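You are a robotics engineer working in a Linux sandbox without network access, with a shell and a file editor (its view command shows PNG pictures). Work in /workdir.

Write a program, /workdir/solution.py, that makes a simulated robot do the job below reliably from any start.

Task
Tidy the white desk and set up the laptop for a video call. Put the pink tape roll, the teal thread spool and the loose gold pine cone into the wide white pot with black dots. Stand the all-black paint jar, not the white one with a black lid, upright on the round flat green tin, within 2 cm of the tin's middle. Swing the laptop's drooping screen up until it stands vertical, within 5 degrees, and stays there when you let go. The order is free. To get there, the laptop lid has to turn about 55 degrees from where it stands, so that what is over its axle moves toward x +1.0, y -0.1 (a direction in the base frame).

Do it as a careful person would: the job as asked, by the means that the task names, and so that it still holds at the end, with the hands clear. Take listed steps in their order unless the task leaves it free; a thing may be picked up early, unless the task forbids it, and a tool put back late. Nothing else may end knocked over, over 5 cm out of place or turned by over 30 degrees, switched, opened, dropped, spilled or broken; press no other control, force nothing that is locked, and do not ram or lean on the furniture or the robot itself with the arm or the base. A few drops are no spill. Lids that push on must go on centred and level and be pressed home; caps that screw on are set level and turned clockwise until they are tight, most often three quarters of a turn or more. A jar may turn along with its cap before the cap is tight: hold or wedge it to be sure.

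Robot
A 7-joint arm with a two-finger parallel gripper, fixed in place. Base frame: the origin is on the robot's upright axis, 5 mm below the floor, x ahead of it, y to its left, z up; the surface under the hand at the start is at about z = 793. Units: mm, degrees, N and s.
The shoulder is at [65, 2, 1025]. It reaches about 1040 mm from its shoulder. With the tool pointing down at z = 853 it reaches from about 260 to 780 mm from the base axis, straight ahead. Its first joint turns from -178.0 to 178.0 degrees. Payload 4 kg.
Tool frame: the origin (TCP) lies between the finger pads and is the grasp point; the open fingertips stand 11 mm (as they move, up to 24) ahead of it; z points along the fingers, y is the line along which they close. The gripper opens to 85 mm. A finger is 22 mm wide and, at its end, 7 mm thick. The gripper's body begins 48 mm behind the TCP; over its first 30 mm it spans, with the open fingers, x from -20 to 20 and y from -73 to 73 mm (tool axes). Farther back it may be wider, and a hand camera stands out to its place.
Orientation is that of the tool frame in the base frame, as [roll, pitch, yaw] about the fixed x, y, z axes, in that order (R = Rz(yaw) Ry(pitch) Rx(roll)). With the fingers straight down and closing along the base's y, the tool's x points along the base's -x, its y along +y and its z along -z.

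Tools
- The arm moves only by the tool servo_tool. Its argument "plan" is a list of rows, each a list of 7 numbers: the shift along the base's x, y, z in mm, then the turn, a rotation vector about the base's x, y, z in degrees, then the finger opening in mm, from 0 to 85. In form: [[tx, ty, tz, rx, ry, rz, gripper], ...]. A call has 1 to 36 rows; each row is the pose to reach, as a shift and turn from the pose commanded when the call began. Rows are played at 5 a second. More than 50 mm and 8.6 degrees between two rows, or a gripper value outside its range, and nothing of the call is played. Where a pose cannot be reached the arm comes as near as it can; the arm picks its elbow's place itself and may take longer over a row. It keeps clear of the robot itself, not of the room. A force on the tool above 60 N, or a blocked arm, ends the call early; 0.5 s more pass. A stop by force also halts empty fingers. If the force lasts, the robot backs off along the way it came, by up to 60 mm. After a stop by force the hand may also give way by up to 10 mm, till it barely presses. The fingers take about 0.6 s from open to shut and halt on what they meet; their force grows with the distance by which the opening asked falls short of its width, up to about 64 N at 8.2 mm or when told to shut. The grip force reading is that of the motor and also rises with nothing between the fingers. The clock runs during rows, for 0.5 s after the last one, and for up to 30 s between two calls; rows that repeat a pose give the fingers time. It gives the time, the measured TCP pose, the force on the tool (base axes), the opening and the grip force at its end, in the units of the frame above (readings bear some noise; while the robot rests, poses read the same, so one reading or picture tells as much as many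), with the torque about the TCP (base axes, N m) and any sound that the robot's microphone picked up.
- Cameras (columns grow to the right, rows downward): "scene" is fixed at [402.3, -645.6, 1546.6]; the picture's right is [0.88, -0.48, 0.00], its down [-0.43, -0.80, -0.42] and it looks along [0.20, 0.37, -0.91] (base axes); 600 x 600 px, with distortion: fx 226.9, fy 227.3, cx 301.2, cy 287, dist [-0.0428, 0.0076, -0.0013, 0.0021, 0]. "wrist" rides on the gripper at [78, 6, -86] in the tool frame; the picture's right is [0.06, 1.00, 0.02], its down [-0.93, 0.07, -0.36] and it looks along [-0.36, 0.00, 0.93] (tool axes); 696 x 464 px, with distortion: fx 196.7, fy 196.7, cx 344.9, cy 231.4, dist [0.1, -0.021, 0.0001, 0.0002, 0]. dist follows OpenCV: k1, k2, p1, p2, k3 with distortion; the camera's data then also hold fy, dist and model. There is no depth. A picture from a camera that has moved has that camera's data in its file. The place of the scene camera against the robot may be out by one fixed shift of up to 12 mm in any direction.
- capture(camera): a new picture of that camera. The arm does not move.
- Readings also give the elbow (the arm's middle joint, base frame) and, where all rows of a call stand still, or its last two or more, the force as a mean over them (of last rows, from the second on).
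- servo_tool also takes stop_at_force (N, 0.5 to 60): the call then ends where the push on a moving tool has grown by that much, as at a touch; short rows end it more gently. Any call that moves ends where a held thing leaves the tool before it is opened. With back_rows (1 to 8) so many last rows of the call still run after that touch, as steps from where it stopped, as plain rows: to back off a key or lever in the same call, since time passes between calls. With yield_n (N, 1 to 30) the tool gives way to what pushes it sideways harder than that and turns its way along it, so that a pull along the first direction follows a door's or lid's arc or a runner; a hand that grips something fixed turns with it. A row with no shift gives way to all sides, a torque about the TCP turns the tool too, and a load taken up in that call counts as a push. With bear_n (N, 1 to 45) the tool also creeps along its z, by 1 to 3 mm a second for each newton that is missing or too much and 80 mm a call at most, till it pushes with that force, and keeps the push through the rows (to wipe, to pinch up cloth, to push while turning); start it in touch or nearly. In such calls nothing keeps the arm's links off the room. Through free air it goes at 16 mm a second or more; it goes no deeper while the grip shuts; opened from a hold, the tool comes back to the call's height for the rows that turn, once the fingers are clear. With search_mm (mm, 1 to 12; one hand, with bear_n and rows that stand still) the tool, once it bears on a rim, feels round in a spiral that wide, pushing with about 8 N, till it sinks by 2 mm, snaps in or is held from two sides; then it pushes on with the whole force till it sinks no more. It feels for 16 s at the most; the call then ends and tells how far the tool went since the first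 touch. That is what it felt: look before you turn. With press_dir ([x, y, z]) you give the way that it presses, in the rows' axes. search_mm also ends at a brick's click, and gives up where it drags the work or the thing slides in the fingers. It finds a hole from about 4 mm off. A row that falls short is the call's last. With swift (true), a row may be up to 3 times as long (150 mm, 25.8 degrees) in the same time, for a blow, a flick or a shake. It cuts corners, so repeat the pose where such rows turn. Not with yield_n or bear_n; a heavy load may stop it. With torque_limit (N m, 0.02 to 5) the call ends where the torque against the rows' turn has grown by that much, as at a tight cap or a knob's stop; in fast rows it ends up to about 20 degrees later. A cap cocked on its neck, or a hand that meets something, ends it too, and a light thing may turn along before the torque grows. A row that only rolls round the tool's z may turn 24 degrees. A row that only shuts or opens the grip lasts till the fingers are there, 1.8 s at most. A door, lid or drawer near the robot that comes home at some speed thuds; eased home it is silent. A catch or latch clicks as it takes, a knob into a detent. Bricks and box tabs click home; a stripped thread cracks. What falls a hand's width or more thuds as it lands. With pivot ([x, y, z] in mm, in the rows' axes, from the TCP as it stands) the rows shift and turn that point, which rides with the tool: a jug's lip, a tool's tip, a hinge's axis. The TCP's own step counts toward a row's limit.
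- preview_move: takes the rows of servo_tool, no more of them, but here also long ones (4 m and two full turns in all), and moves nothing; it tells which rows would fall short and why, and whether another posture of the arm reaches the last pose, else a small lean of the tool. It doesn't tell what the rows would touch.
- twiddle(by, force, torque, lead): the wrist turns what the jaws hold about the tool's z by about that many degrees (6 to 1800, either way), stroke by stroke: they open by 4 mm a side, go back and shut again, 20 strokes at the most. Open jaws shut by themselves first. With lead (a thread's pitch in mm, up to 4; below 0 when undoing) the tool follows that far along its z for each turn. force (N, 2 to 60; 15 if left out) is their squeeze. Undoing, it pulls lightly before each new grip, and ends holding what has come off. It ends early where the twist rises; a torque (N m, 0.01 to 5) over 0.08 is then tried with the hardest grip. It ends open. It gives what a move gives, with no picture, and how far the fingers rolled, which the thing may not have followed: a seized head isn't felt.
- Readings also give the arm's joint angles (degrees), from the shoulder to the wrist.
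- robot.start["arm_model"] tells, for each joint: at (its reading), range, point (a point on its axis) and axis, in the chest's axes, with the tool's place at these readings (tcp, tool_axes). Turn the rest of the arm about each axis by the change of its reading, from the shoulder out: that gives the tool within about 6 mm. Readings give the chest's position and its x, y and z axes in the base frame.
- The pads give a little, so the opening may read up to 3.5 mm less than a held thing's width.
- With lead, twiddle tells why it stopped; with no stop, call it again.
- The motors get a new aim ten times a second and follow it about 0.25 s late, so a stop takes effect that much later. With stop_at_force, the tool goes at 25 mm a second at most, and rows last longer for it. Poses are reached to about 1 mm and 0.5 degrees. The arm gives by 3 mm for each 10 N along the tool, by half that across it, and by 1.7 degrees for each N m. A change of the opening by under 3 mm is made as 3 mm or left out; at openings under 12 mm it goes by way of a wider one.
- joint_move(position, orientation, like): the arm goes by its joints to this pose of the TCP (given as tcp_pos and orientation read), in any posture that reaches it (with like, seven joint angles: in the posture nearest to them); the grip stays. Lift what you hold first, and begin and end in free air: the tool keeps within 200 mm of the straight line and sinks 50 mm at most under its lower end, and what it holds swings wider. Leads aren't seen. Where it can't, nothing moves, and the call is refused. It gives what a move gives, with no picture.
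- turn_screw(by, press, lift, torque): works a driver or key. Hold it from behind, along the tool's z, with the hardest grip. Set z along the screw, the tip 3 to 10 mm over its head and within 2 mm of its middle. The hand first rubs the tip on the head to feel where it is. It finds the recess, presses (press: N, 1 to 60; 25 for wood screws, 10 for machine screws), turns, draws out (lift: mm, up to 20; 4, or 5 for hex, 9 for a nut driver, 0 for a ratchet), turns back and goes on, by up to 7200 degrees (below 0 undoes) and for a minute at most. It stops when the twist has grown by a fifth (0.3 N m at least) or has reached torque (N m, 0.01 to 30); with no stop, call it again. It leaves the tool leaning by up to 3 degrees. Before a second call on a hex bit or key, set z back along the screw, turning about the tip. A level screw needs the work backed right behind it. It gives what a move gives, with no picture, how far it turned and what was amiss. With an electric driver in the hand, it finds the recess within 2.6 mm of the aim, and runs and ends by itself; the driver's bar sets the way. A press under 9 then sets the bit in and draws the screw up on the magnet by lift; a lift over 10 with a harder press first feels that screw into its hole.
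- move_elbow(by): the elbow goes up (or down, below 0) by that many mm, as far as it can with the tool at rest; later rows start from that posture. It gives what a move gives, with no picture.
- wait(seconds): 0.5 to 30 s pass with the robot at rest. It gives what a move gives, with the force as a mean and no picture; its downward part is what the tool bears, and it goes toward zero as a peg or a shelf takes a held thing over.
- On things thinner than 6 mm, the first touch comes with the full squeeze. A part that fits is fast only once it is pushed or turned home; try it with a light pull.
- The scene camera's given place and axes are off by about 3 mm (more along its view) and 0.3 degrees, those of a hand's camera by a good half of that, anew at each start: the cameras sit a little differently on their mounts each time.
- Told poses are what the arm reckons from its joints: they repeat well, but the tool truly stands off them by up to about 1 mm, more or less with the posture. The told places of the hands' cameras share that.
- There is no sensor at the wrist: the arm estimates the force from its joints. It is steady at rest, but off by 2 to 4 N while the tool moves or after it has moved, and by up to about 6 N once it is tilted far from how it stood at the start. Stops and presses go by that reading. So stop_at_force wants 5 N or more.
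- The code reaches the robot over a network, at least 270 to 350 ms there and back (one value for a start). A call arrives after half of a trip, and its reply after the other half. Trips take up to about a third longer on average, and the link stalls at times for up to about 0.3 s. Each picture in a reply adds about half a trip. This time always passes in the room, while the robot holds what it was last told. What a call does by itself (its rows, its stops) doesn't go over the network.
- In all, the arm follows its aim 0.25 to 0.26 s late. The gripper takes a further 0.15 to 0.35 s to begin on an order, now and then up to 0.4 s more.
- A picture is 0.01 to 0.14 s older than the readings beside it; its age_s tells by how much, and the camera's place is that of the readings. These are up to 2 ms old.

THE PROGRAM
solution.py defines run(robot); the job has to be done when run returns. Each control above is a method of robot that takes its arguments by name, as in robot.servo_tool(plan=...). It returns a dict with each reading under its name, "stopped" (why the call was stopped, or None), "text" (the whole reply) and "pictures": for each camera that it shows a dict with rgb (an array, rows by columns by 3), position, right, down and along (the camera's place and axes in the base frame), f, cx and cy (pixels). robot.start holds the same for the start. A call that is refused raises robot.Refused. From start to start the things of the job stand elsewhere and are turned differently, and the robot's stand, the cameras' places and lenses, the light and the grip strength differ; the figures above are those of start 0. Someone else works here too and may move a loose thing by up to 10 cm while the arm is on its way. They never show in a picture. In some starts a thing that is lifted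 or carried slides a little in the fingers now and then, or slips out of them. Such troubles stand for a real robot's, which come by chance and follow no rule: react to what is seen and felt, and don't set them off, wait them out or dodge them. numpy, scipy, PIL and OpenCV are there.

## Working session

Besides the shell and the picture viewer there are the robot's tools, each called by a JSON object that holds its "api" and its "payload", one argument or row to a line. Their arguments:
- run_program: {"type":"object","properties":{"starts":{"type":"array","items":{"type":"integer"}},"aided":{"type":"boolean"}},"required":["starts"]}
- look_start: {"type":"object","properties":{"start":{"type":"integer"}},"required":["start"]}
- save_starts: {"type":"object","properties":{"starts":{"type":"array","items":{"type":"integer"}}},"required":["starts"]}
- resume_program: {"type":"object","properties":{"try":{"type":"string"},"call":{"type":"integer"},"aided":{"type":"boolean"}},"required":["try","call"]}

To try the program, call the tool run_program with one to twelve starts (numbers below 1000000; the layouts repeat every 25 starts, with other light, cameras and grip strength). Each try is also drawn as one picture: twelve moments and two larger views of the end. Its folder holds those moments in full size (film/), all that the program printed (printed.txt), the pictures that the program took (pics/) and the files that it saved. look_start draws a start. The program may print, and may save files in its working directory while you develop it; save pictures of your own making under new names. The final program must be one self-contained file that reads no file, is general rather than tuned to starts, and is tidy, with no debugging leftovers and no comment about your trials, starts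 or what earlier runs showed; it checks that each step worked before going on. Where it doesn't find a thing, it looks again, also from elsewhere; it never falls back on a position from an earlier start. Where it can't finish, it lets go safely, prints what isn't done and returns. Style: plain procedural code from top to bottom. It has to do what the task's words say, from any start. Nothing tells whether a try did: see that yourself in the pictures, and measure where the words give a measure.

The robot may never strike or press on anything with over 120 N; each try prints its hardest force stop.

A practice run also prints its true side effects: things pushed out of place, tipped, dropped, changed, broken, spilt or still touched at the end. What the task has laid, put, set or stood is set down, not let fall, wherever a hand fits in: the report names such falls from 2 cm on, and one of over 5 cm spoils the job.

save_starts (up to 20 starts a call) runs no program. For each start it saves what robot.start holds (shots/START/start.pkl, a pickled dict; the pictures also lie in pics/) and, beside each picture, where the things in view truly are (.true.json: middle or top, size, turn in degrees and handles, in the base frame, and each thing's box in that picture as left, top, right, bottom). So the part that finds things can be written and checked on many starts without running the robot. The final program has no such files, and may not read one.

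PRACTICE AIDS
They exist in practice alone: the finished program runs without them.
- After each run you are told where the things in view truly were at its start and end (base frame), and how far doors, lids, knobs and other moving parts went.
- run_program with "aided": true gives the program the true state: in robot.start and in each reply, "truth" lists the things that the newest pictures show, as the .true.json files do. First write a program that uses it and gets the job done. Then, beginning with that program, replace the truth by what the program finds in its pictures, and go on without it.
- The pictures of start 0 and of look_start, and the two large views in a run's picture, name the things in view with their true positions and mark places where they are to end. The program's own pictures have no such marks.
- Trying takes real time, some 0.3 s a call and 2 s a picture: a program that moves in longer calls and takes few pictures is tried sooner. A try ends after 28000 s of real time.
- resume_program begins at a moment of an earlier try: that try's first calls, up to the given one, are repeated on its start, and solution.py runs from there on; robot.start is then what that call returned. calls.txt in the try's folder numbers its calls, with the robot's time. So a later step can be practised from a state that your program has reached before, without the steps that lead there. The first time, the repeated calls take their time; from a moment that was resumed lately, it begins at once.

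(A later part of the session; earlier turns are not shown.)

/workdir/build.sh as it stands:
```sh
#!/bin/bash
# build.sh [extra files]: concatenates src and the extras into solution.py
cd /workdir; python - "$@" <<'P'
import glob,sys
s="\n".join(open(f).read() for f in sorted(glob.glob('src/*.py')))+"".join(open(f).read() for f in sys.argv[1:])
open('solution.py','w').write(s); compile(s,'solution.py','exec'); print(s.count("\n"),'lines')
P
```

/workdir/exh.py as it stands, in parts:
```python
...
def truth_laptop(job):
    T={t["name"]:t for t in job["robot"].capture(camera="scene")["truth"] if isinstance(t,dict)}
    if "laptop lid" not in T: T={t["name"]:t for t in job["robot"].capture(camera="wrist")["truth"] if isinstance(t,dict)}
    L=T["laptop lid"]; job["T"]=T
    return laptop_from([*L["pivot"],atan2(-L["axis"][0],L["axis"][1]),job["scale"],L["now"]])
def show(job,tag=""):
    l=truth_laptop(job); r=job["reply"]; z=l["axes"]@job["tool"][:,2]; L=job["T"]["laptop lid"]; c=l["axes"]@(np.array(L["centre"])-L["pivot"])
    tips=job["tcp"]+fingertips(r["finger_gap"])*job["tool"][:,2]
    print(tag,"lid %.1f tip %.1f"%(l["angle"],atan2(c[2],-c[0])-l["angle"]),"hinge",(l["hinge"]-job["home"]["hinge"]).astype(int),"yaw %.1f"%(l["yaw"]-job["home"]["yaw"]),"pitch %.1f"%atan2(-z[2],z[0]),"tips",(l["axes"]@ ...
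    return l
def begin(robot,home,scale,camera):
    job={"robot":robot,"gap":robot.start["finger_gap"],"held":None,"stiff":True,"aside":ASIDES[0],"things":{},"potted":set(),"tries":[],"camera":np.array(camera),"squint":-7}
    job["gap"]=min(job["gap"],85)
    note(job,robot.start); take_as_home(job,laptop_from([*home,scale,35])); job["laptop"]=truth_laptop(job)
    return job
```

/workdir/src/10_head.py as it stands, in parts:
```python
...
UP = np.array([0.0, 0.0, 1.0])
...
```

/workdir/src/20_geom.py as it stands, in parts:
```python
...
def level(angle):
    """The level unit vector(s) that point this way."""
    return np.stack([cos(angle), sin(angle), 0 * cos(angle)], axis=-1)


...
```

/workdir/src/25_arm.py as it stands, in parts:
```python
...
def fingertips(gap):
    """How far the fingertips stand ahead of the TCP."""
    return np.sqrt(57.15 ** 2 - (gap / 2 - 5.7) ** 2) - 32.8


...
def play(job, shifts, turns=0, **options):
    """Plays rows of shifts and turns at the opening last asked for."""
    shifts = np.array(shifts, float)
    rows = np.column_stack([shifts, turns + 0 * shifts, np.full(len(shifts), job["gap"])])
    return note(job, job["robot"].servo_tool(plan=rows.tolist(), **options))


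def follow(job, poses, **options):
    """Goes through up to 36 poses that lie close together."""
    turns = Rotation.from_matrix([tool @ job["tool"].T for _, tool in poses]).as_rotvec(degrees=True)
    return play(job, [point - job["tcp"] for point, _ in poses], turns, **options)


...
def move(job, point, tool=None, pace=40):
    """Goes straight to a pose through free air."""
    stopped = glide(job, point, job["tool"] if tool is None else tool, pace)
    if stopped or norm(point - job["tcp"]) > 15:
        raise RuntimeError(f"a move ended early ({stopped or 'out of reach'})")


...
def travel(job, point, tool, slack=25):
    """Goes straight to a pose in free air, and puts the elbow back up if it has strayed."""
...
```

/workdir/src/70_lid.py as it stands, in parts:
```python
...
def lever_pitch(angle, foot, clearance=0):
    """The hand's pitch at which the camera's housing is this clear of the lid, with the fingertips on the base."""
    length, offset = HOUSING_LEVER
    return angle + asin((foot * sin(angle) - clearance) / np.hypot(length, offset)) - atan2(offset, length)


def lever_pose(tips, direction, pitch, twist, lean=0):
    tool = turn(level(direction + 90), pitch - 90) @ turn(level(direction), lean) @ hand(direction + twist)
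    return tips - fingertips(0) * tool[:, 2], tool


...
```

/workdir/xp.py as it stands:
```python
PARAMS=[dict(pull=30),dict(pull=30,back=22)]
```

```bash
cd /workdir && cat src/30_pictures* src/40_laptop* src/50_things* dbg.py rep.py; ls runs | tail -30
```

```text
# ---------------------------------------------------------------- pictures

def ramp(value, none, full):
    return np.clip((value - none) / (full - none), 0, 1)


def tints(view):
    """How much each pixel looks like each kind of thing, with the desk taken as white."""
    white = np.median(view["colour"][view["shade"] * view["free"] > 0.75], axis=0)
    red, green, blue = np.moveaxis(view["colour"] / white + 0.04, 2, 0)
    reddish, yellowish, light = np.log(red / green), np.log(green / blue), (red + green + blue) / 3
    chroma = np.hypot(reddish, yellowish)
    teal = ramp(reddish, -0.15, -0.35) * ramp(np.abs(yellowish), 0.23, 0.15)
    brass = ramp(np.abs(yellowish - 0.24), 0.19, 0.13) * ramp(np.abs(reddish - 0.07), 0.16, 0.1)
    black = ramp(light + np.maximum(yellowish, -0.06), 0.46, 0.32) * ramp(chroma, 0.3, 0.2)
    ground = cv2.morphologyEx(light, cv2.MORPH_CLOSE, cv2.getStructuringElement(cv2.MORPH_ELLIPSE, (13, 13)))
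    _, labels, blobs, _ = cv2.connectedComponentsWithStats(np.uint8((light < 0.75 * ground) | (light < 0.35)))
    dots = (blobs[:, 2:4].max(axis=1) < 25)[labels] & (ground > 0.5) & (chroma < 0.15)
    return {"tape": ramp(reddish, 0.12, 0.28) * ramp(yellowish, -0.03, -0.12),
            "spool": teal,
            "cone": ramp(yellowish, 0.28, 0.5) * ramp(reddish, 0.03, 0.15),
            "jar": black,
            "white jar": black,
            "tin": np.maximum(brass * ramp(light, 0.28, 0.38), teal),
            "pot": cv2.dilate(np.float32(dots), np.ones((7, 7))),
            "desk": ramp(light, 0.45, 0.6) * ramp(chroma, 0.16, 0.1)}


def prepare(picture, tcp=None, tool=None, boxes=()):
    """A picture with its shades, its tints and a mask of what the boxes (in the tool frame) leave free."""
    view = dict(picture, cx=picture["cx"] - 0.5, cy=picture["cy"] - 0.5)
    view["eye"] = np.array(picture["position"], float)
    view["axes"] = np.array([picture["right"], picture["down"], picture["along"]], float)
    view["colour"] = cv2.GaussianBlur(np.float32(picture["rgb"]), (0, 0), 0.7)
    grey = view["colour"].mean(axis=2)
    matrix = np.array([[view["f"], 0, view["cx"]], [0, view["fy"], view["cy"]], [0, 0, 1]])
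    pixels = lattice(range(grey.shape[0]), range(grey.shape[1]))[:, None, ::-1].copy()
    flat = cv2.undistortPoints(pixels, matrix, np.array(view["dist"], float)).reshape(*grey.shape, 2)
    view["widest"] = norm(flat).max()
    view["free"] = np.pad(np.ones_like(grey[4:, 4:]), 2)
    for box in boxes:
        rays = np.dstack([flat, np.ones(grey.shape)]) @ (view["axes"] @ tool)
        low, high = ((end - (view["eye"] - tcp) @ tool) / (rays + 1e-9) for end in np.array(box))
        view["free"] *= np.minimum(low, high).max(axis=2) > np.maximum(low, high).min(axis=2)
    bright = np.float32(np.percentile(grey[view["free"] > 0], 93) + 1)
    view["shade"], view["colour"] = grey / bright, view["colour"] / bright
    view["tints"] = tints(view)
    return view


def project(view, points):
    """Pixels of points in the base frame; far outside the picture for those behind the lens."""
    local = (points - view["eye"]) @ view["axes"].T
    depth = np.maximum(local[..., 2], 1e-3)
    x, y = local[..., 0] / depth, local[..., 1] / depth
    k1, k2, p1, p2, k3 = view["dist"]
    r2 = x * x + y * y
    gain = 1 + r2 * (k1 + r2 * (k2 + r2 * k3))
    u = view["f"] * (x * gain + 2 * p1 * x * y + p2 * (r2 + 2 * x * x)) + view["cx"]
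    v = view["fy"] * (y * gain + 2 * p2 * x * y + p1 * (r2 + 2 * y * y)) + view["cy"]
    return np.where((r2 < view["widest"] ** 2)[..., None], np.stack([u, v], axis=-1), UNSEEN)


def sample(image, pixels):
    """The image's values at these pixels, zero outside it."""
    flat = np.float32(pixels).reshape(-1, 2)
    sheet = np.pad(flat, ((0, -len(flat) % 1000), (0, 0))).reshape(-1, 1000, 2)
    values = cv2.remap(image, sheet, None, cv2.INTER_LINEAR)
    return values.reshape(-1, *image.shape[2:])[:len(flat)].reshape(pixels.shape[:-1] + image.shape[2:])


def find_edges(view, image, points, tangents, outward, reach):
    """Looks across an outline for the place where the image rises outward (or changes, if in colour).

    Gives the pixels found, the outline's normals and a weight for each point."""
    pixels = project(view, points)
    along = unit(project(view, points + tangents) - pixels)
    normals = along[:, ::-1] * [1, -1]
    normals *= np.sign(np.sum(normals * (project(view, points + outward) - pixels), axis=1))[:, None]
    steps = np.arange(-reach - 1.5, reach + 1.6, 0.5)
    lines = pixels[:, None] + steps[:, None] * normals[:, None]
    profile = sample(image, lines)
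    slope = profile[:, 4:] - profile[:, :-4]
    slope = norm(slope) if slope.ndim == 3 else slope
    before, here, after, steps = slope[:, :-2], slope[:, 1:-1], slope[:, 2:], steps[3:-3]
    merit = np.where((here >= before) & (here > after), np.sqrt(np.maximum(here, 0)), 0)
    best = np.arange(len(points)), np.argmax(merit / (1 + (steps / reach) ** 2), axis=1)
    bend = np.minimum(before[best] + after[best] - 2 * here[best], -1e-6)
    offsets = steps[best[1]] + np.clip(0.25 * (before[best] - after[best]) / bend, -0.5, 0.5)
    weights = np.clip(merit[best] ** 2 / 0.08 - 0.15, 0, 1) * (sample(view["free"], lines).min(axis=1) > 0.5)
    return pixels + offsets[:, None] * normals, normals, weights


def fit_outline(views, layer, outline, guess, slack, reaches):
    """Fits the numbers of a model to the edges in a layer of the views.

    outline(numbers, eye) gives points, tangents, outward directions and which of them show.
    slack is how far each number is thought to be from the guess. Gives the numbers and the
    share of the visible outline that lies on an edge."""
    guess, slack = np.array(guess, float), np.array(slack, float)
    shift = np.zeros(len(guess))
    for reach in reaches:
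        found, weights, visible = [], [], 0
        for view in views:
            points, tangents, outward, shows = outline(guess + shift * slack, view["eye"])
            pixels, normals, weight = find_edges(view, view[layer], points, tangents, outward, reach)
            found.append((view, pixels, normals))
            weights = np.append(weights, weight * shows)
            visible += np.sum(shows * sample(view["free"], project(view, points)))
        misses = np.array([
            np.concatenate([np.sum((project(view, outline(guess + trial * slack, view["eye"])[0]) - pixels)
                                   * normals, axis=1) for view, pixels, normals in found])
            for trial in np.vstack([shift, shift + 1e-3 * np.eye(len(guess))])])
        slopes, step = (misses[1:] - misses[0]).T / 1e-3, np.zeros(len(guess))
        for _ in range(6):
            left = misses[0] + slopes @ step
            trust = 0.3 * weights / (1 + (left / max(0.35 * reach, 0.9)) ** 2) ** 2
            step = -np.linalg.solve(slopes.T * trust @ slopes + np.eye(len(guess)),
                                    slopes.T * trust @ misses[0] + shift)
        shift += step
    return guess + shift * slack, np.sum((weights > 0.2) & (np.abs(left) < 1.3)) / max(visible, 10)


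# ---------------------------------------------------------------- finding the laptop

def laptop_from(numbers):
    """The laptop: the middle of its hinge, its yaw, its scale and the angle of its lid."""
    return {"numbers": np.array(numbers), "hinge": np.array(numbers[:3]), "yaw": numbers[3],
            "axes": axes(numbers[3]), "scale": numbers[4], "angle": numbers[5]}


def plate_outline(eye, angle, scale, plate):
    """The outline, in laptop axes, of a plate that stands out from the hinge at this angle.

    The sides come in the order: far from the hinge, left, right, at the hinge."""
    near, far, half_width, under, over = np.multiply(plate, scale)
    frame = np.array([[-cos(angle), 0, sin(angle)], [0, 1, 0], [sin(angle), 0, cos(angle)]])
    outward = np.repeat([[1.0, 0, 0], [0, 1, 0], [0, -1, 0], [-1, 0, 0]], 24, axis=0)
    tangents = np.cross(UP, outward)
    points = (outward + np.tile(np.linspace(-0.92, 0.92, 24), 4)[:, None] * tangents)
    points = points * [(far - near) / 2, half_width, 0] + [(near + far) / 2, 0, (under + over) / 2]
    to_eye = frame @ eye - points
    points[:, 2] -= (over - under) / 2 * np.tanh(np.sum(to_eye * outward, axis=1) / 10) * np.tanh(to_eye[:, 2] / 10)
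    return points @ frame, tangents @ frame, outward @ frame, frame


def laptop_outline(numbers, eye):
    """The outlines of base, lid and lit screen, without the parts where base and lid overlap."""
    laptop = laptop_from(numbers)
    scale, eye = laptop["scale"], laptop["axes"] @ (eye - laptop["hinge"])
    base = plate_outline(eye, 0, scale, BASE)
    lid = plate_outline(eye, laptop["angle"], scale, LID)
    screen = plate_outline(eye, laptop["angle"], scale, SCREEN)
    shows = []
    for points, frame in ((base[0], lid[3]), (lid[0], base[3])):
        start, rays = frame @ eye, (points - eye) @ frame.T
        travel = -start[2] / (rays[:, 2] + 1e-9)
        hit = (start + rays * travel[:, None]) / scale
        shows.append((travel < 0) | (hit[:, 0] < -10) | (hit[:, 0] > LID[1] + 12) | (np.abs(hit[:, 1]) > LID[2] + 6))
    behind = (lid[3] @ eye)[2]
    shows[0][72:] = False
    shows[1][72:] = behind > 100
    shows.append((behind < -80) & (np.arange(96) >= 24))
    points, tangents = (np.vstack([base[k], lid[k], screen[k]]) @ laptop["axes"] for k in (0, 1))
    outward = np.vstack([base[2], lid[2], -screen[2]]) @ laptop["axes"]
    return points + laptop["hinge"], tangents, outward, np.concatenate(shows)


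def spot_laptop(views):
    """Rough guesses of the laptop: wherever two dark plates of its size stand out from their surroundings."""
    inside = lattice([30, 140, 255], [-175, -60, 60, 175])
    beside = lattice([30, 140, 255], [-245, 245])
    ahead = lattice([325], [-175, -60, 60, 175])
    base, lid = np.array([[-1, 0, 0], [0, 1, 0]]), np.array([[-cos(DROOP), 0, sin(DROOP)], [0, 1, 0]])
    dark = np.vstack([inside @ base, inside @ lid])
    light = np.vstack([beside @ base, beside @ lid, ahead @ base, (ahead + [40, 0]) @ base, (ahead - [365, 0]) @ base])
    probes, guesses, scores = np.vstack([dark, light]), [], []
    for yaw, scale in lattice(range(-72, 73, 6), np.arange(0.86, 1.1, 0.055)):
        hinges = lattice(range(400, 1001, 22), range(-700, 701, 22), [(DESK_HEIGHT + HINGE_HEIGHT) * scale])
        score = 0
        for view in views:
            pixels = project(view, hinges[:, None] + scale * probes @ axes(yaw))
            votes = np.clip((sample(view["shade"], pixels) - 0.47) / 0.12, -1, 1) * sample(view["free"], pixels)
            score = score + votes[:, len(dark):].mean(axis=1) - votes[:, :len(dark)].mean(axis=1)
        guesses.append([*hinges[np.argmax(score)], yaw, scale, DROOP])
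        scores.append(score.max())
    return [guesses[k] for k in np.argsort(scores)[::-1][:8]]


def fit_laptop(views, guesses, slack, reaches=(12, 8, 5, 3, 2)):
    """The best fit from these guesses, and the share of its outline that was seen."""
    fits = [fit_outline(views, "shade", laptop_outline, guess, slack, reaches) for guess in guesses]
    numbers, seen = max(fits, key=lambda fit: fit[1])
    return laptop_from(numbers), seen


# ---------------------------------------------------------------- finding the other things

def size(job, kind):
    """The height and radius of a thing that stands upright."""
    return SHAPES[kind][-1][1] * job["scale"], max(tier[2] for tier in SHAPES[kind]) * job["scale"]


def upright(thing):
    return thing["axis"][2] > 0.5


def on_desk(job, points):
    """Points in the base frame; given in desk axes from under the hinge, x and y at nominal size."""
    home = job["home"]
    return np.multiply(points, [job["scale"], job["scale"], 1]) @ home["axes"] + [*home["hinge"][:2], job["desk"]]


def pass_cylinder(starts, rays, axis, bottom, top):
    """How far from an axis the rays are where they enter, where they come nearest and where they leave.

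    Only the stretch between two heights along the axis counts."""
    height, climb = starts @ axis, rays @ axis + 1e-9
    first, last = np.sort([(bottom - height) / climb, (top - height) / climb], axis=0)
    square, mixed = dot(rays, rays) - climb ** 2, dot(rays, starts) - climb * height
    nearest = np.clip(-mixed / (square + 1e-6), first, last)
    return [np.sqrt(np.abs(dot(starts, starts) - height ** 2 + travel * (2 * mixed + travel * square)))
            for travel in (first, nearest, last)]


def likeness(job, views, kind, middles, axis, probes):
    """How well a thing at each of these places matches its tint in the views; 1 at best."""
    height, width = size(job, kind)
    border = 4 + width / 4
    marks = np.linspace(-1, 1, probes) * (np.hypot(height / 2, width) + border)
    pattern, blur = lattice(marks, marks), (marks[1] - marks[0]) / 2
    found, expected = 0, 0.01 * len(pattern)
    for view in views:
        sight = (middles - view["eye"])[:, None]
        across = unit(np.cross(sight, view["axes"][1]))
        rays = sight + pattern[:, :1] * across + pattern[:, 1:] * np.cross(unit(sight), across)
        nearest = pass_cylinder(-sight, rays, axis, -height / 2 - border, height / 2 + border)[1]
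        around, tinted = ramp(nearest - width - border, blur, -blur), 0
        for bottom, top, radius in np.multiply(SHAPES[kind], job["scale"]):
            first, nearest, last = pass_cylinder(-sight, rays, axis, bottom - height / 2, top - height / 2)
            tinted = np.maximum(tinted, ramp(nearest - radius, blur, -blur))
        if kind == "tape":
            tinted *= ramp(np.maximum(first, last) - TAPE_HOLE * job["scale"], -blur, blur)
        elif kind in ("spool", "pot"):
            tinted *= ramp(first - radius, -blur, blur)
        pixels = project(view, view["eye"] + rays)
        free = sample(view["free"], pixels)
        if kind == "tin":
            free *= 1 - sample(view["tints"]["jar"], pixels)
        found = found + dot(free * sample(view["tints"][kind], pixels), 2 * tinted - around)
        expected = expected + dot(0.85 * free + 0.15, tinted)
    return found / expected


def resting_places(job, kind, points):
    """The points, put on what lies under them (desk, laptop or tin), without those where a thing can't be."""
    laptop, things = job["laptop"], job["things"]
    local = (points - laptop["hinge"]) @ laptop["axes"].T / job["scale"]
    beside = np.maximum(np.abs(local[:, 0] + BASE[1] / 2) - BASE[1] / 2, np.abs(local[:, 1]) - BASE[2])
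    heights = np.where(beside < 0, laptop["hinge"][2] + BASE[4], job["desk"])
    possible = (beside > 25) | (kind in SMALL_THINGS)
    if kind != "tin" and "tin" in things:
        beside = norm((points - things["tin"]["middle"])[:, :2]) - size(job, "tin")[1]
        heights[beside < 0] += size(job, "tin")[0]
        possible &= np.abs(beside) > 12
    return np.column_stack([points[:, :2], heights])[possible]


def spot(job, views, kind, points):
    """The best match for a thing that stands or lies at one of these points: its middle, axis and score."""
    height, radius = size(job, kind)
    places = resting_places(job, kind, points)
    best, poses = {"score": 0}, [(UP, height / 2, 1)]
    if kind != "pot":
        hints = [sample(cv2.blur(view["tints"][kind], (31, 31)) * view["free"], project(view, places + UP * height / 2))
                 for view in views]
        places = places[np.sum(np.array(hints) > 0.01, axis=0) >= min(len(views), 2)]
    if kind in CARRIED_THINGS:
        poses += [(level(yaw), radius, 0.9) for yaw in range(0, 360 if kind == "jar" else 180, 20)]
    for axis, rise, odds in poses if len(places) else ():
        middles = places + UP * rise
        scores = likeness(job, views, kind, middles, axis, 9)
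        for step in (3, 1):
            middles = middles[np.argmax(scores)] + step * lattice(range(-2, 3), range(-2, 3), [0])
            scores = odds * likeness(job, views, kind, middles, axis, 35)
        if scores.max() > best["score"]:
            best = {"middle": middles[np.argmax(scores)], "axis": axis, "score": scores.max()}
    return best


# ======== debug layer
import pickle as _pk, sys as _sys, traceback as _tb
np.set_printoptions(suppress=True, precision=1, linewidth=200)
_D = {"views": [], "T": [], "log": open("log.txt", "w"), "calls": 0}
_N = {'tape':'paper tape roll','spool':'thread spool','cone':'pine cone','jar':'chalk paint pot','white jar':'chalk paint pot','tin':'wax tin','pot':'polka dot pot'}
def _log(*a, show=False):
    print(*a, file=_D["log"], flush=True)
    if show: print(*a)
def _i(v): return np.round(v).astype(int).tolist()
def _true(kind, near):
    L = [t for t in _D["T"] if t["name"] == _N[kind]]
    return min(L[::-1][:6], key=lambda t: norm(np.array(t["centre"]) - near) // 60) if L else None
def _wrap(name, after):
    f = globals()[name]
    def g(*a, **k):
        r = f(*a, **k); after(r, *a, **k); return r
    globals()[name] = g
class _Robot:
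    def __init__(s, r): s.r = r; s.start = r.start; s.Refused = r.Refused
    def __getattr__(s, n):
        def call(**k):
            _D["calls"] += 1
            who = "<".join(f.name for f in _tb.extract_stack()[-2::-1] if f.name not in ("g", "play", "<listcomp>", "follow", "glide", "look_from", "look_over", "raise_screen")).split("<run")[0].split("<tidy")[0].split("<attempt")[0]
            try: r = getattr(s.r, n)(**k)
            except s.Refused as e: _D["calls"] -= 1; _log("   REFUSED", n, who, str(e)[:150]); raise
            T = [t for t in r.get("truth") or [] if isinstance(t, dict)]
            _D["T"] += T; _D["last"] = T
            if "tcp_pos" in r: _log("  ", _D["calls"], n[0], who, "t%.0f" % r["t"], _i(r["tcp_pos"]), _i(r["ft_force"]), r["finger_gap"], r["grip_force"], _i(r["joint angles"]), (r["stopped"] or "")[:70], r.get("sound", ""))
            if r.get("stopped") and "as was asked" not in r["stopped"]: print("STOP", _D["calls"], who, r["stopped"][:70])
            return r
        return call
def _prep(v, picture, tcp=None, tool=None, boxes=()):
    p = dict(picture); p["rgb"] = cv2.imencode(".png", np.ascontiguousarray(p["rgb"]))[1]; v["n"] = len(_D["views"])
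    j = _D["job"]; _D["views"].append(dict(picture=p, tcp=tcp, tool=tool, boxes=boxes, truth=_D.get("last"), call=_D["calls"], job=_pk.loads(_pk.dumps({k: x for k, x in j.items() if k not in ("robot", "reply", "views")})), who=[f.name for f in _tb.extract_stack()]))
def _note(r, job, reply): _D["job"] = job
def _lap(r, job, *a):
    L = [t for t in _D["T"] if t["name"] == "laptop lid"]; l = job["laptop"]
    s = "lid %.1f %s" % (l["angle"], _i(laptop_shift(job)[:2]))
    _D.setdefault("lids", []).append(_D.pop("stroke", "") + s[3:])
    if L: s += " err %.1f %s" % (l["angle"] - L[-1]["now"], _i(l["hinge"] - L[-1]["pivot"]))
    _log(s)
def _err(kind, m):
    t = _true(kind, m); return "" if t is None else "err %s tilt %s" % (_i(m - t["centre"]), t["tilt"])
def _spot(r, job, views, kind, *a, **k):
    _log("spot", kind, [v["n"] for v in views], "%.2f" % r["score"], *((_i(r["middle"]), r["axis"].round(1), _err(kind, r["middle"])) if "middle" in r else ()))
def _rings(r, job, views, kind, *a): _log("rings", kind, [v["n"] for v in views], "%.2f" % r, _i(job["things"][kind]["middle"]), _err(kind, job["things"][kind]["middle"]))
_wrap("prepare", _prep); _wrap("note", _note); _wrap("measure_laptop", _lap); _wrap("take_as_home", _lap); _wrap("spot", _spot); _wrap("fit_rings", _rings)
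_wrap("plan_grasp", lambda r, job, kind: _log("grasp", kind, "%.0f" % r["cost"]))
_wrap("plan_pot", lambda r, job, b: _log("pot plan", _i(lean_and_heading(job["things"]["pot"]["middle"], r[0])), _i(r[1])))
for _n, _c in (("push_lid", "p"), ("lever_from_front", "F"), ("lever_from_side", "S"), ("draw_laptop_near", "D")):
    _wrap(_n, lambda r, *a, _c=_c, **k: _D.update(stroke=_c))
_run = run
def run(robot):
    try: _run(_Robot(robot))
    finally:
        print(";".join(x for x in _D.get("lids", []) if x[0] != " ").replace(", ", ","), _D["job"]["tries"])
        _pk.dump(_D["views"], open("dump.pkl", "wb"))
# compact report on the logs of runs
import sys,glob,re,collections,numpy as np
for pat in sys.argv[1:]:
  for f in sorted(glob.glob(f'/workdir/runs/{pat}*/log.txt')):
    L=open(f).read().splitlines(); out=collections.defaultdict(list); g=[]; seen=set(); misc=[]
    for l in L:
        m=re.match(r'(spot|rings) ([a-z ]+) \[([\d, ]+)\] ([-\d.]+)(?:.*err \[(.*)\])?',l)
        if m:
            e=np.hypot(*[int(x) for x in m[5].split(',')[:2]]) if m[5] else -1
            out[m[1][0]+('c' if ',' not in m[3] else '')+'.'+m[2].replace('white jar','wj')].append((float(m[4]),e))
        if l.startswith('lid'): seen=set()
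        if l.startswith('grasp') and l.split()[1] not in seen:
            g.append(('|' if not seen else '')+l.split()[1][0]+l.split()[2]); seen.add(l.split()[1])
    print(f.split('/')[-2],''.join(g))
    s=''
    for k,v in sorted(out.items()):
        good=[x for x in v if 0<=x[1]<15]; bad=[x for x in v if not 0<=x[1]<15]
        s+=f' {k}'+(' %.2f e%d'%(min(x[0] for x in good),max(x[1] for x in good)) if good else '')+(' (%.2f)'%max(x[0] for x in bad) if bad and max(x[0] for x in bad)>0 else '')+';'
    print('  ',s.replace('0.','.'))
024_start205
024_start210
025_start204
025_start208
025_start211
025_start215
025_start220
025_start228
026_start204
026_start228
027_start211
027_start228
028_start211
028_start228
029_start250
029_start255
029_start260
029_start270
030_start251
030_start252
030_start253
030_start254
030_start258
030_start259
030_start271
030_start274
031_start254
032_start254
033_start254
034_start254
```

```bash
cd /workdir && cat > x4.py <<'E'

def stroke(job,foot=90,pull=15,lag=8,lean=(18,18),twist=50,aim=89,y=198,segs=8,rowsper=4):
    laptop=job["laptop"]=truth_laptop(job); d=laptop["yaw"]
    tips = laptop["hinge"] + np.array([-foot, y, 9]) @ laptop["axes"]
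    pitch = lever_pitch(laptop["angle"], foot, 14); last=lever_pitch(aim,foot)+lag
    way = [lever_pose(tips + part * (80 * UP - 120 * laptop["axes"][0]), d, pitch, twist, lean[0]) for part in np.linspace(1, 0, 10)]
    job["gap"]=0; travel(job,*way[0],slack=5); follow(job,way[1:])
    press={"bear_n":44,"press_dir":[0,0,-1]}
    play(job,[0*UP]*6,**dict(press,bear_n=15))
    play(job,[0*UP]*6,**press); show(job,"pressed")
    T=lambda p: lever_pose(tips,d,pitch+p*(last-pitch),twist,lean[0]+p*(lean[1]-lean[0]))[1]
    for s in range(segs):
        parts=(s+np.arange(1,rowsper+1)/rowsper)/segs
        turns=Rotation.from_matrix([T(p)@T(s/segs).T for p in parts]).as_rotvec(degrees=True)
        st=play(job,-level(d)*(parts-s/segs)[:,None]*pull,turns,pivot=(fingertips(0)*job["tool"][:,2]).tolist(),**press)
        show(job,"cmd %.0f"%(pitch+parts[-1]*(last-pitch)))
        if st: print(job["reply"]["text"][:300]); break
    print(np.round(job["reply"]["joint angles"]))
    rows=np.arange(1,37)
    play(job,7*rows[:6,None]*UP-5*rows[:6,None]*level(d)); move(job,job["tcp"]+60*UP-70*level(d),pace=20)
    return show(job,"after")
def run(robot):
    job=begin(robot,[822,-195,900,-4.7],1.0,[75.2,.6,-86.3])
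    for p in PARAMS:
        if stroke(job,**p)["angle"]>87: break
E
echo "PARAMS=[dict(pull=25)]" > xp.py; ./build.sh exh.py x4.py xp.py
```

```text
1173 lines
```

{"api": "resume_program", "payload": {
  "try": "030_start254",
  "call": 66,
  "aided": true
}}

```text
start 254: the program ran to its end; ended at 205 s after 15 calls; force stops 0; side effects: none; picture: runs/035_start254/film.png
truly, at the start (base frame, mm): paper tape roll middle [435.0, 172.0, 810.0], turned 179.0 degrees; polka dot pot middle [535.0, -656.0, 869.0], turned -95.0 degrees; thread spool middle [509.0, 210.0, 832.0], turned -107.0 degrees; pine cone middle [508.0, 125.0, 836.0], turned -110.0 degrees; chalk paint pot middle [443.0, 311.0, 842.0], turned 139.0 degrees; wax tin middle [616.0, 279.0, 827.0], turned -83.0 degrees; laptop lid middle [705.0, -185.0, 982.0], turned to 35.0 degrees (shut 0.0, open 125.0); note slip middle [469.0, -42.0, 803.0], its own corners [[428.0, 25.0, 803.0], [425.0, -107.0, 803.0], [510.0, -108.0, 803.0], [512.0, 24.0, 803.0]], 100% lying open; note slip middle [467.0, -190.0, 803.0], its own corners [[421.0, -126.0, 803.0], [428.0, -258.0, 803.0], [513.0, -254.0, 803.0], [505.0, -122.0, 803.0]], 100% lying open; laptop middle [679.0, -183.0, 886.0], turned -95.0 degrees; chalk paint pot middle [725.0, 188.0, 842.0], turned -91.0 degrees
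truly, at the end (base frame, mm): paper tape roll middle [435.0, 172.0, 810.0], turned 179.0 degrees; polka dot pot middle [535.0, -656.0, 869.0], turned -95.0 degrees; thread spool middle [509.0, 210.0, 832.0], turned -107.0 degrees; pine cone middle [508.0, 125.0, 836.0], turned -110.0 degrees; chalk paint pot middle [443.0, 311.0, 842.0], turned 139.0 degrees; wax tin middle [616.0, 279.0, 827.0], turned -83.0 degrees; laptop lid middle [726.0, -186.0, 1027.0], turned to 62.5 degrees (shut 0.0, open 125.0); laptop middle [649.0, -178.0, 886.0], turned -96.0 degrees; laptop riser middle [653.0, -181.0, 839.0], turned -94.0 degrees; note slip middle [469.0, -42.0, 803.0], its own corners [[428.0, 25.0, 803.0], [425.0, -107.0, 803.0], [510.0, -108.0, 803.0], [512.0, 24.0, 803.0]], 100% lying open; chalk paint pot middle [725.0, 188.0, 842.0], turned -91.0 degrees; bead jar middle [848.0, 85.0, 876.0], turned -112.0 degrees; note slip middle [467.0, -190.0, 803.0], its own corners [[421.0, -126.0, 803.0], [428.0, -258.0, 803.0], [513.0, -254.0, 803.0], [505.0, -122.0, 803.0]], 100% lying open; arm lamp middle [841.0, 159.0, 1082.0], turned -91.0 degrees; pine cone topiary middle [795.0, 320.0, 936.0], turned -77.0 degrees; arm lamp switch middle [900.0, 217.0, 834.0], turned to -9.0 degrees (shut -9.0, open 9.0)
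truly, parts that move: laptop lid turns from 0 (shut) to 125 (open) degrees: 35 at the start, 35 to 62.6 on the way, 62.5 at the end; laptop power key slides from 0 (shut) to 3 (open) mm: -0 at the start, -0 to -0 on the way, -0 at the end; arm lamp switch turns from -9 (shut) to 9 (open) degrees: -9 at the start, -9 to -9 on the way, -9 at the end
pressed lid 62.5 tip -0.1 hinge [-30   2   0] yaw -1.1 pitch 56.1 tips [-89 199   3] F [-12  -2  43] M [-0.2  0.3  0. ] 0.0 
cmd 63 lid 62.5 tip -0.1 hinge [-30   2   0] yaw -1.1 pitch 61.1 tips [-88 199   2] F [-7 -1 41] M [-0.1  0.  -0. ] 0.0 
cmd 69 lid 62.5 tip -0.1 hinge [-30   2   0] yaw -1.1 pitch 60.4 tips [-86 199   3] F [0 0 0] M [-0.  -0.  -0.1] 0.0 row 4: the arm was blocked (hand on something out
t: 199.9
tcp_pos: [714.5, 7.0, 922.5]
orientation: [166.5, -31.9, 52.3]
ft_force: [-0.2, -0.3, -0.4]
torque: [-0.04, 0.0, -0.07]
finger_gap: 0.0
grip_force: 40.9
joint angles: [-8.4, 36.6, 0.4, 89.4, -40.3, 31.8, 87.8]
elbow: [308.1, -42.2, 1361.9]
joints allow a turn about the tool's z of: [280.0, 
[ -8.  37.   0.  89. -40.  32.  88.]
after lid 62.5 tip -0.1 hinge [-30   2   0] yaw -1.1 pitch 61.2 tips [-187  199  103] F [ 0  0 -1] M [-0.2  0.   0. ] 0.0
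```

```bash
cd /workdir && tail -8 runs/035_start254/calls.txt | cut -c1-400; grep -rh "hand on something" runs/*/ --include=*.txt | cut -c1-330 | sed 's/.*row/row/' | sort | uniq -c | sort -rn | head -5; grep -n "lever" runs/030_start254/log.txt | cut -c1-220 | head -40
```

```text
74 195.6 s capture
75 197.3 s servo_tool
76 197.6 s capture
77 199.9 s servo_tool
78 200.2 s capture
79 202.3 s servo_tool
80 204.1 s servo_tool
81 204.4 s capture
      5 row 36: the arm was blocked (hand on something outside); th 
      5 row 36: the arm was blocked (hand on something outside); th
      2 row 2: the arm was blocked (hand on something out
      1 row 7: the arm was blocked (hand on something out
      1 row 6: the arm was blocked (hand on something outside); the 
21:   27 s travel<lever<lever_from_front t76 [523, -62, 1084] [1, -1, -1] 0.0 37.0 [10, 21, 27, 76, -9, 84, 138]  
22:   28 j take_posture<travel<lever<lever_from_front t78 [523, -64, 1084] [0, -1, -2] 0.0 37.4 [-8, 20, 0, 75, 0, 84, 130]  
23:   29 s lever<lever_from_front t82 [642, -80, 927] [1, 2, 1] 0.0 37.8 [-8, 26, 0, 116, 2, -5, 128]  
24:   30 s lever<lever_from_front t84 [642, -79, 921] [-4, 2, 15] 0.0 37.7 [-8, 27, 0, 117, 2, -7, 128]  
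25:   31 s lever<lever_from_front t86 [644, -79, 920] [-17, 4, 43] 0.0 37.5 [-8, 28, 0, 118, 2, -11, 127]  
26:   32 s lever<lever_from_front t93 [653, -80, 924] [0, 1, 4] 9.9 0.1 [-12, 31, -5, 93, 2, 32, 128] stopped in row 30: the force on the tool passed its limit at 67 N (the 
27:   33 s lever<lever_from_front t95 [649, -79, 953] [-2, 4, -12] 0.0 0.1 [-12, 29, -5, 90, 2, 38, 128]  
28:   34 s move<lever<lever_from_front t97 [582, -71, 1023] [1, 0, 0] 0.0 0.0 [-14, 17, -7, 96, 2, 45, 128]  
29:   35 s move<lever_from_front t98 [563, -69, 1173] [1, 0, 0] 0.0 0.2 [-14, 11, -7, 76, 1, 71, 129]  
34:   41 s travel<lever<lever_from_front t117 [537, -62, 1109] [1, 0, 0] 0.0 42.2 [9, 22, 27, 69, -10, 89, 59]  
35:   42 j take_posture<travel<lever<lever_from_front t119 [537, -62, 1108] [2, 0, -2] 0.0 41.4 [-7, 22, 0, 68, 0, 89, 50]  
36:   43 s lever<lever_from_front t123 [666, -77, 926] [0, 0, 0] 0.0 41.6 [-8, 28, -1, 111, 1, -1, 49]  
37:   44 s lever<lever_from_front t125 [666, -77, 921] [-7, 2, 16] 0.0 41.9 [-8, 29, 0, 112, 1, -4, 49]  
38:   45 s lever<lever_from_front t127 [669, -77, 920] [-15, 4, 43] 0.0 41.6 [-7, 30, 0, 113, 1, -8, 49]  
39:   46 s lever<lever_from_front t136 [686, -79, 921] [0, 0, 3] 0.0 41.6 [-8, 43, -1, 66, 1, 62, 49] stopped in row 36: the arm was blocked (hand on something outside); th 
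40:   47 s lever<lever_from_front t138 [686, -79, 962] [0, 0, -2] 0.0 41.7 [-8, 42, -1, 62, 1, 68, 49]  
41:   48 s move<lever<lever_from_front t139 [616, -70, 1023] [1, 1, -2] 0.0 41.9 [-8, 29, -2, 72, 1, 70, 49]  
42:   49 s move<lever_from_front t141 [597, -68, 1173] [1, 2, -1] 0.0 41.2 [-8, 27, -2, 49, 1, 96, 49]  
58:   67 s travel<lever<lever_from_side t188 [600, 17, 1006] [-1, 1, 1] 0.0 41.4 [5, 15, 18, 113, -59, 31, 108]  
59:   68 j take_posture<travel<lever<lever_from_side t190 [600, 17, 1005] [0, 1, 0] 0.0 40.7 [-11, 15, -1, 112, -52, 26, 102]  
60:   69 s lever<lever_from_side t193 [720, 6, 925] [1, -1, 0] 0.0 41.0 [-12, 36, -4, 96, -55, 21, 107]  
61:   70 s lever<lever_from_side t195 [720, 6, 922] [-4, -1, 15] 0.0 41.5 [-13, 36, -7, 97, -56, 19, 109]  
62:   71 s lever<lever_from_side t197 [720, 6, 922] [-15, -1, 45] 0.0 41.5 [-16, 36, -11, 98, -59, 16, 113]  
63:   72 s lever<lever_from_side t204 [743, 6, 922] [-2, 0, 5] 0.0 41.5 [-2, 49, 14, 58, -33, 67, 68] stopped in row 35: the force on the tool passed its limit at 79 N (the 
64:   73 s lever<lever_from_side t206 [742, 7, 961] [-2, -1, -2] 0.0 41.4 [-2, 48, 14, 53, -32, 72, 65]  
65:   74 s move<lever<lever_from_side t208 [672, 14, 1022] [1, -1, 0] 0.0 40.8 [0, 36, 16, 66, -30, 73, 66]  
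71:   81 s travel<lever<lever_from_side t229 [636, 24, 1009] [2, 0, -1] 0.0 41.7 [-2, 26, 8, 86, -27, 54, 66]  
72:   82 j take_posture<travel<lever<lever_from_side t230 [636, 24, 1008] [2, 0, 0] 0.0 41.7 [-7, 26, -1, 86, -22, 52, 61]  
73:   83 s lever<lever_from_side t233 [754, 5, 928] [0, 1, 0] 0.0 41.2 [-8, 46, -1, 65, -21, 53, 61]  
74:   84 s lever<lever_from_side t235 [754, 5, 923] [-4, -2, 15] 0.0 41.5 [-8, 46, -1, 66, -22, 52, 62]  
75:   85 s lever<lever_from_side t237 [757, 5, 923] [-10, -3, 41] 0.0 41.5 [-8, 46, -2, 67, -22, 50, 63]  
76:   86 s lever<lever_from_side t242 [785, 2, 929] [0, 1, 2] 0.0 41.9 [-7, 68, 2, 15, -19, 93, 46] stopped in row 25: the force on the tool passed its limit at 60 N (the 
77:   87 s lever<lever_from_side t244 [779, 3, 955] [1, 0, -2] 0.0 41.3 [-7, 71, 7, 2, -24, 104, 43]  
78:   88 s move<lever<lever_from_side t246 [709, 15, 1014] [2, 2, -2] 0.0 42.0 [-5, 48, 6, 41, -22, 89, 50]  
84:   95 s travel<lever<lever_from_side t266 [718, 32, 1010] [2, 0, -1] 0.0 41.5 [3, 35, 11, 70, -24, 56, 50]  
85:   96 j take_posture<travel<lever<lever_from_side t268 [718, 31, 1009] [0, 1, 0] 0.0 41.7 [-4, 35, -1, 70, -16, 54, 45]  
86:   97 s lever<lever_from_side t270 [832, -6, 929] [0, 1, -1] 0.0 41.6 [-6, 56, 0, 42, -16, 61, 46]  
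87:   98 s lever<lever_from_side t272 [832, -6, 923] [-6, 1, 14] 0.0 41.7 [-6, 56, -1, 44, -16, 59, 47]  
88:   99 s lever<lever_from_side t275 [834, -6, 923] [0, 0, 2] 0.0 41.6 [-7, 56, -1, 46, -16, 57, 47] stopped in row 6: the arm was blocked (hand on something outside); the 
89:   100 s lever<lever_from_side t279 [845, -8, 923] [-1, 1, 1] 0.0 41.9 [-7, 73, 0, 6, -16, 88, 39] stopped in row 15: the arm was blocked (hand on something outside); th 
```

```bash
cd /workdir && ls runs/034_start254 runs/034_start254/film; python -c "
from PIL import Image; import glob
for f in sorted(glob.glob('runs/034_start254/film/*'))[:3]: print(f, Image.open(f).size)"; tail -22 runs/034_start254/calls.txt | tr '\n' ';'
```

```text
runs/034_start254:
calls.txt
film
film.png
pics
printed.txt
solution.py

runs/034_start254/film:
00_182s.png
01_183s.png
02_183s.png
03_193s.png
04_196s.png
05_203s.png
06_207s.png
07_208s.png
08_218s.png
09_226s.png
10_230s.png
11_231s.png
runs/034_start254/film/00_182s.png (640, 400)
runs/034_start254/film/01_183s.png (640, 400)
runs/034_start254/film/02_183s.png (640, 400)
70 188.7 s joint_move;71 191.3 s servo_tool;72 193.3 s servo_tool;73 195.5 s servo_tool;74 195.8 s capture;75 202.6 s servo_tool;76 202.9 s capture;77 205.0 s servo_tool;78 206.8 s servo_tool;79 207.1 s capture;80 207.5 s capture;81 208.9 s servo_tool;82 210.4 s joint_move;83 213.0 s servo_tool;84 215.0 s servo_tool;85 217.7 s servo_tool;86 218.0 s capture;87 225.8 s servo_tool;88 226.1 s capture;89 228.2 s servo_tool;90 230.0 s servo_tool;91 230.3 s capture;
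```

```bash
cd /workdir && cat > x4.py <<'E'

def stroke(job,foot=90,pull=30,lag=8,lean=(18,18),twist=50,aim=89,y=198,sink=0,sweep=(0,26)):
    laptop=job["laptop"]=truth_laptop(job); d=laptop["yaw"]
    tips = laptop["hinge"] + np.array([-foot, y, 9]) @ laptop["axes"]
    pitch = lever_pitch(laptop["angle"], foot, 14); last=lever_pitch(aim,foot)+lag
    way = [lever_pose(tips + part * (80 * UP - 120 * laptop["axes"][0]), d, pitch, twist, lean[0]) for part in np.linspace(1, 0, 10)]
    job["gap"]=0; travel(job,*way[0],slack=5); follow(job,way[1:])
    press={"bear_n":44,"press_dir":[0,0,-1]}
    play(job,[0*UP]*6,**dict(press,bear_n=15))
    play(job,-level(d)*np.minimum(np.arange(1,8),4)[:,None]*2,**press); show(job,"pressed")
    rows=np.arange(1,37); part=np.interp(rows,[0,26,28,36],[0,1,1,1]); un=np.interp(rows,[28,36],[0,1])
    leans=np.interp(rows,sweep,lean)
    turns=Rotation.from_matrix([lever_pose(tips,d,pitch+p*(last-pitch)-u*(lag+4),twist,l)[1]@way[-1][1].T for p,u,l in zip(part,un,leans)]).as_rotvec(degrees=True)
    play(job,-level(d)*np.interp(rows,[2,10,28,36],[0,pull-8,pull-8,0])[:,None]-UP*np.interp(rows,[12,27],[0,sink])[:,None],turns,pivot=(fingertips(0)*job["tool"][:,2]).tolist(),**press)
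    show(job,"cmd %.0f"%last); print(np.round(job["reply"]["joint angles"]), job["reply"].get("sound"), job["reply"]["stopped"])
    play(job,7*rows[:6,None]*UP); move(job,job["tcp"]+60*UP-70*level(d),pace=20)
    return show(job,"after")
def run(robot):
    job=begin(robot,[822,-195,900,-4.7],1.0,[75.2,.6,-86.3])
    for p in PARAMS:
        if stroke(job,**p)["angle"]>87: break
E
echo "PARAMS=[dict(pull=30,foot=120,lag=10)]" > xp.py; ./build.sh exh.py x4.py xp.py
```

```text
1169 lines
```

{"api": "resume_program", "payload": {
  "try": "030_start254",
  "call": 66,
  "aided": true
}}

```text
start 254: the program ran to its end; ended at 207 s after 13 calls; force stops 1, the hardest at 69 N; side effects: none; picture: runs/036_start254/film.png
truly, at the start (base frame, mm): paper tape roll middle [435.0, 172.0, 810.0], turned 179.0 degrees; polka dot pot middle [535.0, -656.0, 869.0], turned -95.0 degrees; thread spool middle [509.0, 210.0, 832.0], turned -107.0 degrees; pine cone middle [508.0, 125.0, 836.0], turned -110.0 degrees; chalk paint pot middle [443.0, 311.0, 842.0], turned 139.0 degrees; wax tin middle [616.0, 279.0, 827.0], turned -83.0 degrees; laptop lid middle [705.0, -185.0, 982.0], turned to 35.0 degrees (shut 0.0, open 125.0); note slip middle [469.0, -42.0, 803.0], its own corners [[428.0, 25.0, 803.0], [425.0, -107.0, 803.0], [510.0, -108.0, 803.0], [512.0, 24.0, 803.0]], 100% lying open; note slip middle [467.0, -190.0, 803.0], its own corners [[421.0, -126.0, 803.0], [428.0, -258.0, 803.0], [513.0, -254.0, 803.0], [505.0, -122.0, 803.0]], 100% lying open; laptop middle [679.0, -183.0, 886.0], turned -95.0 degrees; chalk paint pot middle [725.0, 188.0, 842.0], turned -91.0 degrees
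truly, at the end (base frame, mm): paper tape roll middle [435.0, 172.0, 810.0], turned 179.0 degrees; polka dot pot middle [535.0, -656.0, 869.0], turned -95.0 degrees; thread spool middle [509.0, 210.0, 832.0], turned -107.0 degrees; pine cone middle [508.0, 125.0, 836.0], turned -110.0 degrees; chalk paint pot middle [443.0, 311.0, 842.0], turned 139.0 degrees; wax tin middle [616.0, 279.0, 827.0], turned -83.0 degrees; laptop lid middle [781.0, -191.0, 1041.0], turned to 78.4 degrees (shut 0.0, open 125.0); laptop middle [666.0, -177.0, 886.0], turned -97.0 degrees; laptop riser middle [665.0, -180.0, 839.0], turned -95.0 degrees; chalk paint pot middle [725.0, 188.0, 842.0], turned -91.0 degrees; note slip middle [469.0, -42.0, 803.0], its own corners [[428.0, 25.0, 803.0], [425.0, -107.0, 803.0], [510.0, -108.0, 803.0], [512.0, 24.0, 803.0]], 100% lying open; bead jar middle [848.0, 85.0, 876.0], turned -112.0 degrees; note slip middle [467.0, -190.0, 803.0], its own corners [[421.0, -126.0, 803.0], [428.0, -258.0, 803.0], [513.0, -254.0, 803.0], [505.0, -122.0, 803.0]], 100% lying open; arm lamp middle [841.0, 159.0, 1082.0], turned -91.0 degrees; pine cone topiary middle [795.0, 320.0, 936.0], turned -77.0 degrees; laptop power key middle [535.0, -348.0, 897.0], slid to -0.0 (shut 0.0, open 3.0)
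truly, parts that move: laptop lid turns from 0 (shut) to 125 (open) degrees: 35 at the start, 35 to 78.4 on the way, 78.4 at the end; laptop power key slides from 0 (shut) to 3 (open) mm: -0 at the start, -0 to -0 on the way, -0 at the end; arm lamp switch turns from -9 (shut) to 9 (open) degrees: -9 at the start, -9 to -9 on the way, -9 at the end
pressed lid 62.5 tip -0.1 hinge [-31   3   0] yaw -1.0 pitch 63.9 tips [-120  198    2] F [-1 -1 44] M [-0.1  0.3  0.1] 0.0 
cmd 112 lid 78.4 tip 0.3 hinge [-14   1   0] yaw -1.6 pitch 97.2 tips [-142  197   -1] F [-1 -2  3] M [ 0.1  0.1 -0.2] 0.0 row 25: the force on the tool passed its limit at
[ -6.  57.   5.  41. -21.  91.  53.] None stopped in row 25: the force on the tool passed its limit at 69 N (the readings are from after the stop); the commanded pose is now the measured one
after lid 78.4 tip -0.1 hinge [-12   1   0] yaw -2.2 pitch 98.0 tips [-217  194   99] F [ 1 -1 -1] M [0.1 0.3 0. ] 0.0
```

```bash
cd /workdir && echo "PARAMS=[dict(pull=30,foot=90,lag=8,lean=(14,44),sweep=(6,28))]" > xp.py; ./build.sh exh.py x4.py xp.py
```

```text
1169 lines
```

{"api": "resume_program", "payload": {
  "try": "030_start254",
  "call": 66,
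  "aided": true
}}

```text
start 254: the program ran to its end; ended at 207 s after 13 calls; force stops 1, the hardest at 63 N; side effects: none; picture: runs/037_start254/film.png
truly, at the start (base frame, mm): paper tape roll middle [435.0, 172.0, 810.0], turned 179.0 degrees; polka dot pot middle [535.0, -656.0, 869.0], turned -95.0 degrees; thread spool middle [509.0, 210.0, 832.0], turned -107.0 degrees; pine cone middle [508.0, 125.0, 836.0], turned -110.0 degrees; chalk paint pot middle [443.0, 311.0, 842.0], turned 139.0 degrees; wax tin middle [616.0, 279.0, 827.0], turned -83.0 degrees; laptop lid middle [705.0, -185.0, 982.0], turned to 35.0 degrees (shut 0.0, open 125.0); note slip middle [469.0, -42.0, 803.0], its own corners [[428.0, 25.0, 803.0], [425.0, -107.0, 803.0], [510.0, -108.0, 803.0], [512.0, 24.0, 803.0]], 100% lying open; note slip middle [467.0, -190.0, 803.0], its own corners [[421.0, -126.0, 803.0], [428.0, -258.0, 803.0], [513.0, -254.0, 803.0], [505.0, -122.0, 803.0]], 100% lying open; laptop middle [679.0, -183.0, 886.0], turned -95.0 degrees; chalk paint pot middle [725.0, 188.0, 842.0], turned -91.0 degrees
truly, at the end (base frame, mm): paper tape roll middle [435.0, 172.0, 810.0], turned 179.0 degrees; polka dot pot middle [535.0, -656.0, 869.0], turned -95.0 degrees; thread spool middle [509.0, 210.0, 832.0], turned -107.0 degrees; pine cone middle [508.0, 125.0, 836.0], turned -110.0 degrees; chalk paint pot middle [443.0, 311.0, 842.0], turned 139.0 degrees; wax tin middle [616.0, 279.0, 827.0], turned -83.0 degrees; laptop lid middle [777.0, -195.0, 1042.0], turned to 80.8 degrees (shut 0.0, open 125.0); laptop middle [657.0, -182.0, 886.0], turned -96.0 degrees; laptop riser middle [657.0, -185.0, 839.0], turned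 -94.0 degrees; bead jar middle [848.0, 85.0, 876.0], turned -112.0 degrees; chalk paint pot middle [725.0, 188.0, 842.0], turned -91.0 degrees; note slip middle [469.0, -42.0, 803.0], its own corners [[428.0, 25.0, 803.0], [425.0, -107.0, 803.0], [510.0, -108.0, 803.0], [512.0, 24.0, 803.0]], 100% lying open; note slip middle [467.0, -190.0, 803.0], its own corners [[421.0, -126.0, 803.0], [428.0, -258.0, 803.0], [513.0, -254.0, 803.0], [505.0, -122.0, 803.0]], 100% lying open; arm lamp middle [841.0, 159.0, 1082.0], turned -91.0 degrees; pine cone topiary middle [795.0, 320.0, 936.0], turned -77.0 degrees; arm lamp switch middle [900.0, 217.0, 834.0], turned to -9.0 degrees (shut -9.0, open 9.0)
truly, parts that move: laptop lid turns from 0 (shut) to 125 (open) degrees: 35 at the start, 35 to 80.8 on the way, 80.8 at the end; laptop power key slides from 0 (shut) to 3 (open) mm: -0 at the start, -0 to -0 on the way, -0 at the end; arm lamp switch turns from -9 (shut) to 9 (open) degrees: -9 at the start, -9 to -9 on the way, -9 at the end
pressed lid 62.5 tip -0.1 hinge [-31   3   0] yaw -1.0 pitch 55.1 tips [-90 198   3] F [-2  1 43] M [-0.1  0.3  0.1] 0.0 
cmd 100 lid 80.8 tip -0.1 hinge [-25  -1   0] yaw -0.4 pitch 87.2 tips [-103  199    3] F [0 1 4] M [-0.3  0.5  0.2] 0.0 row 29: the force on the tool passed its limit at
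[-20.  58.  -6.  50. -35.  81.  68.] None stopped in row 29: the force on the tool passed its limit at 63 N (the readings are from after the stop); the commanded pose is now the measured one
after lid 80.8 tip -0.0 hinge [-22  -2   0] yaw -1.6 pitch 89.5 tips [-181  198  103] F [ 2 -1  0] M [-0.1  0.3  0.1] 0.0
```

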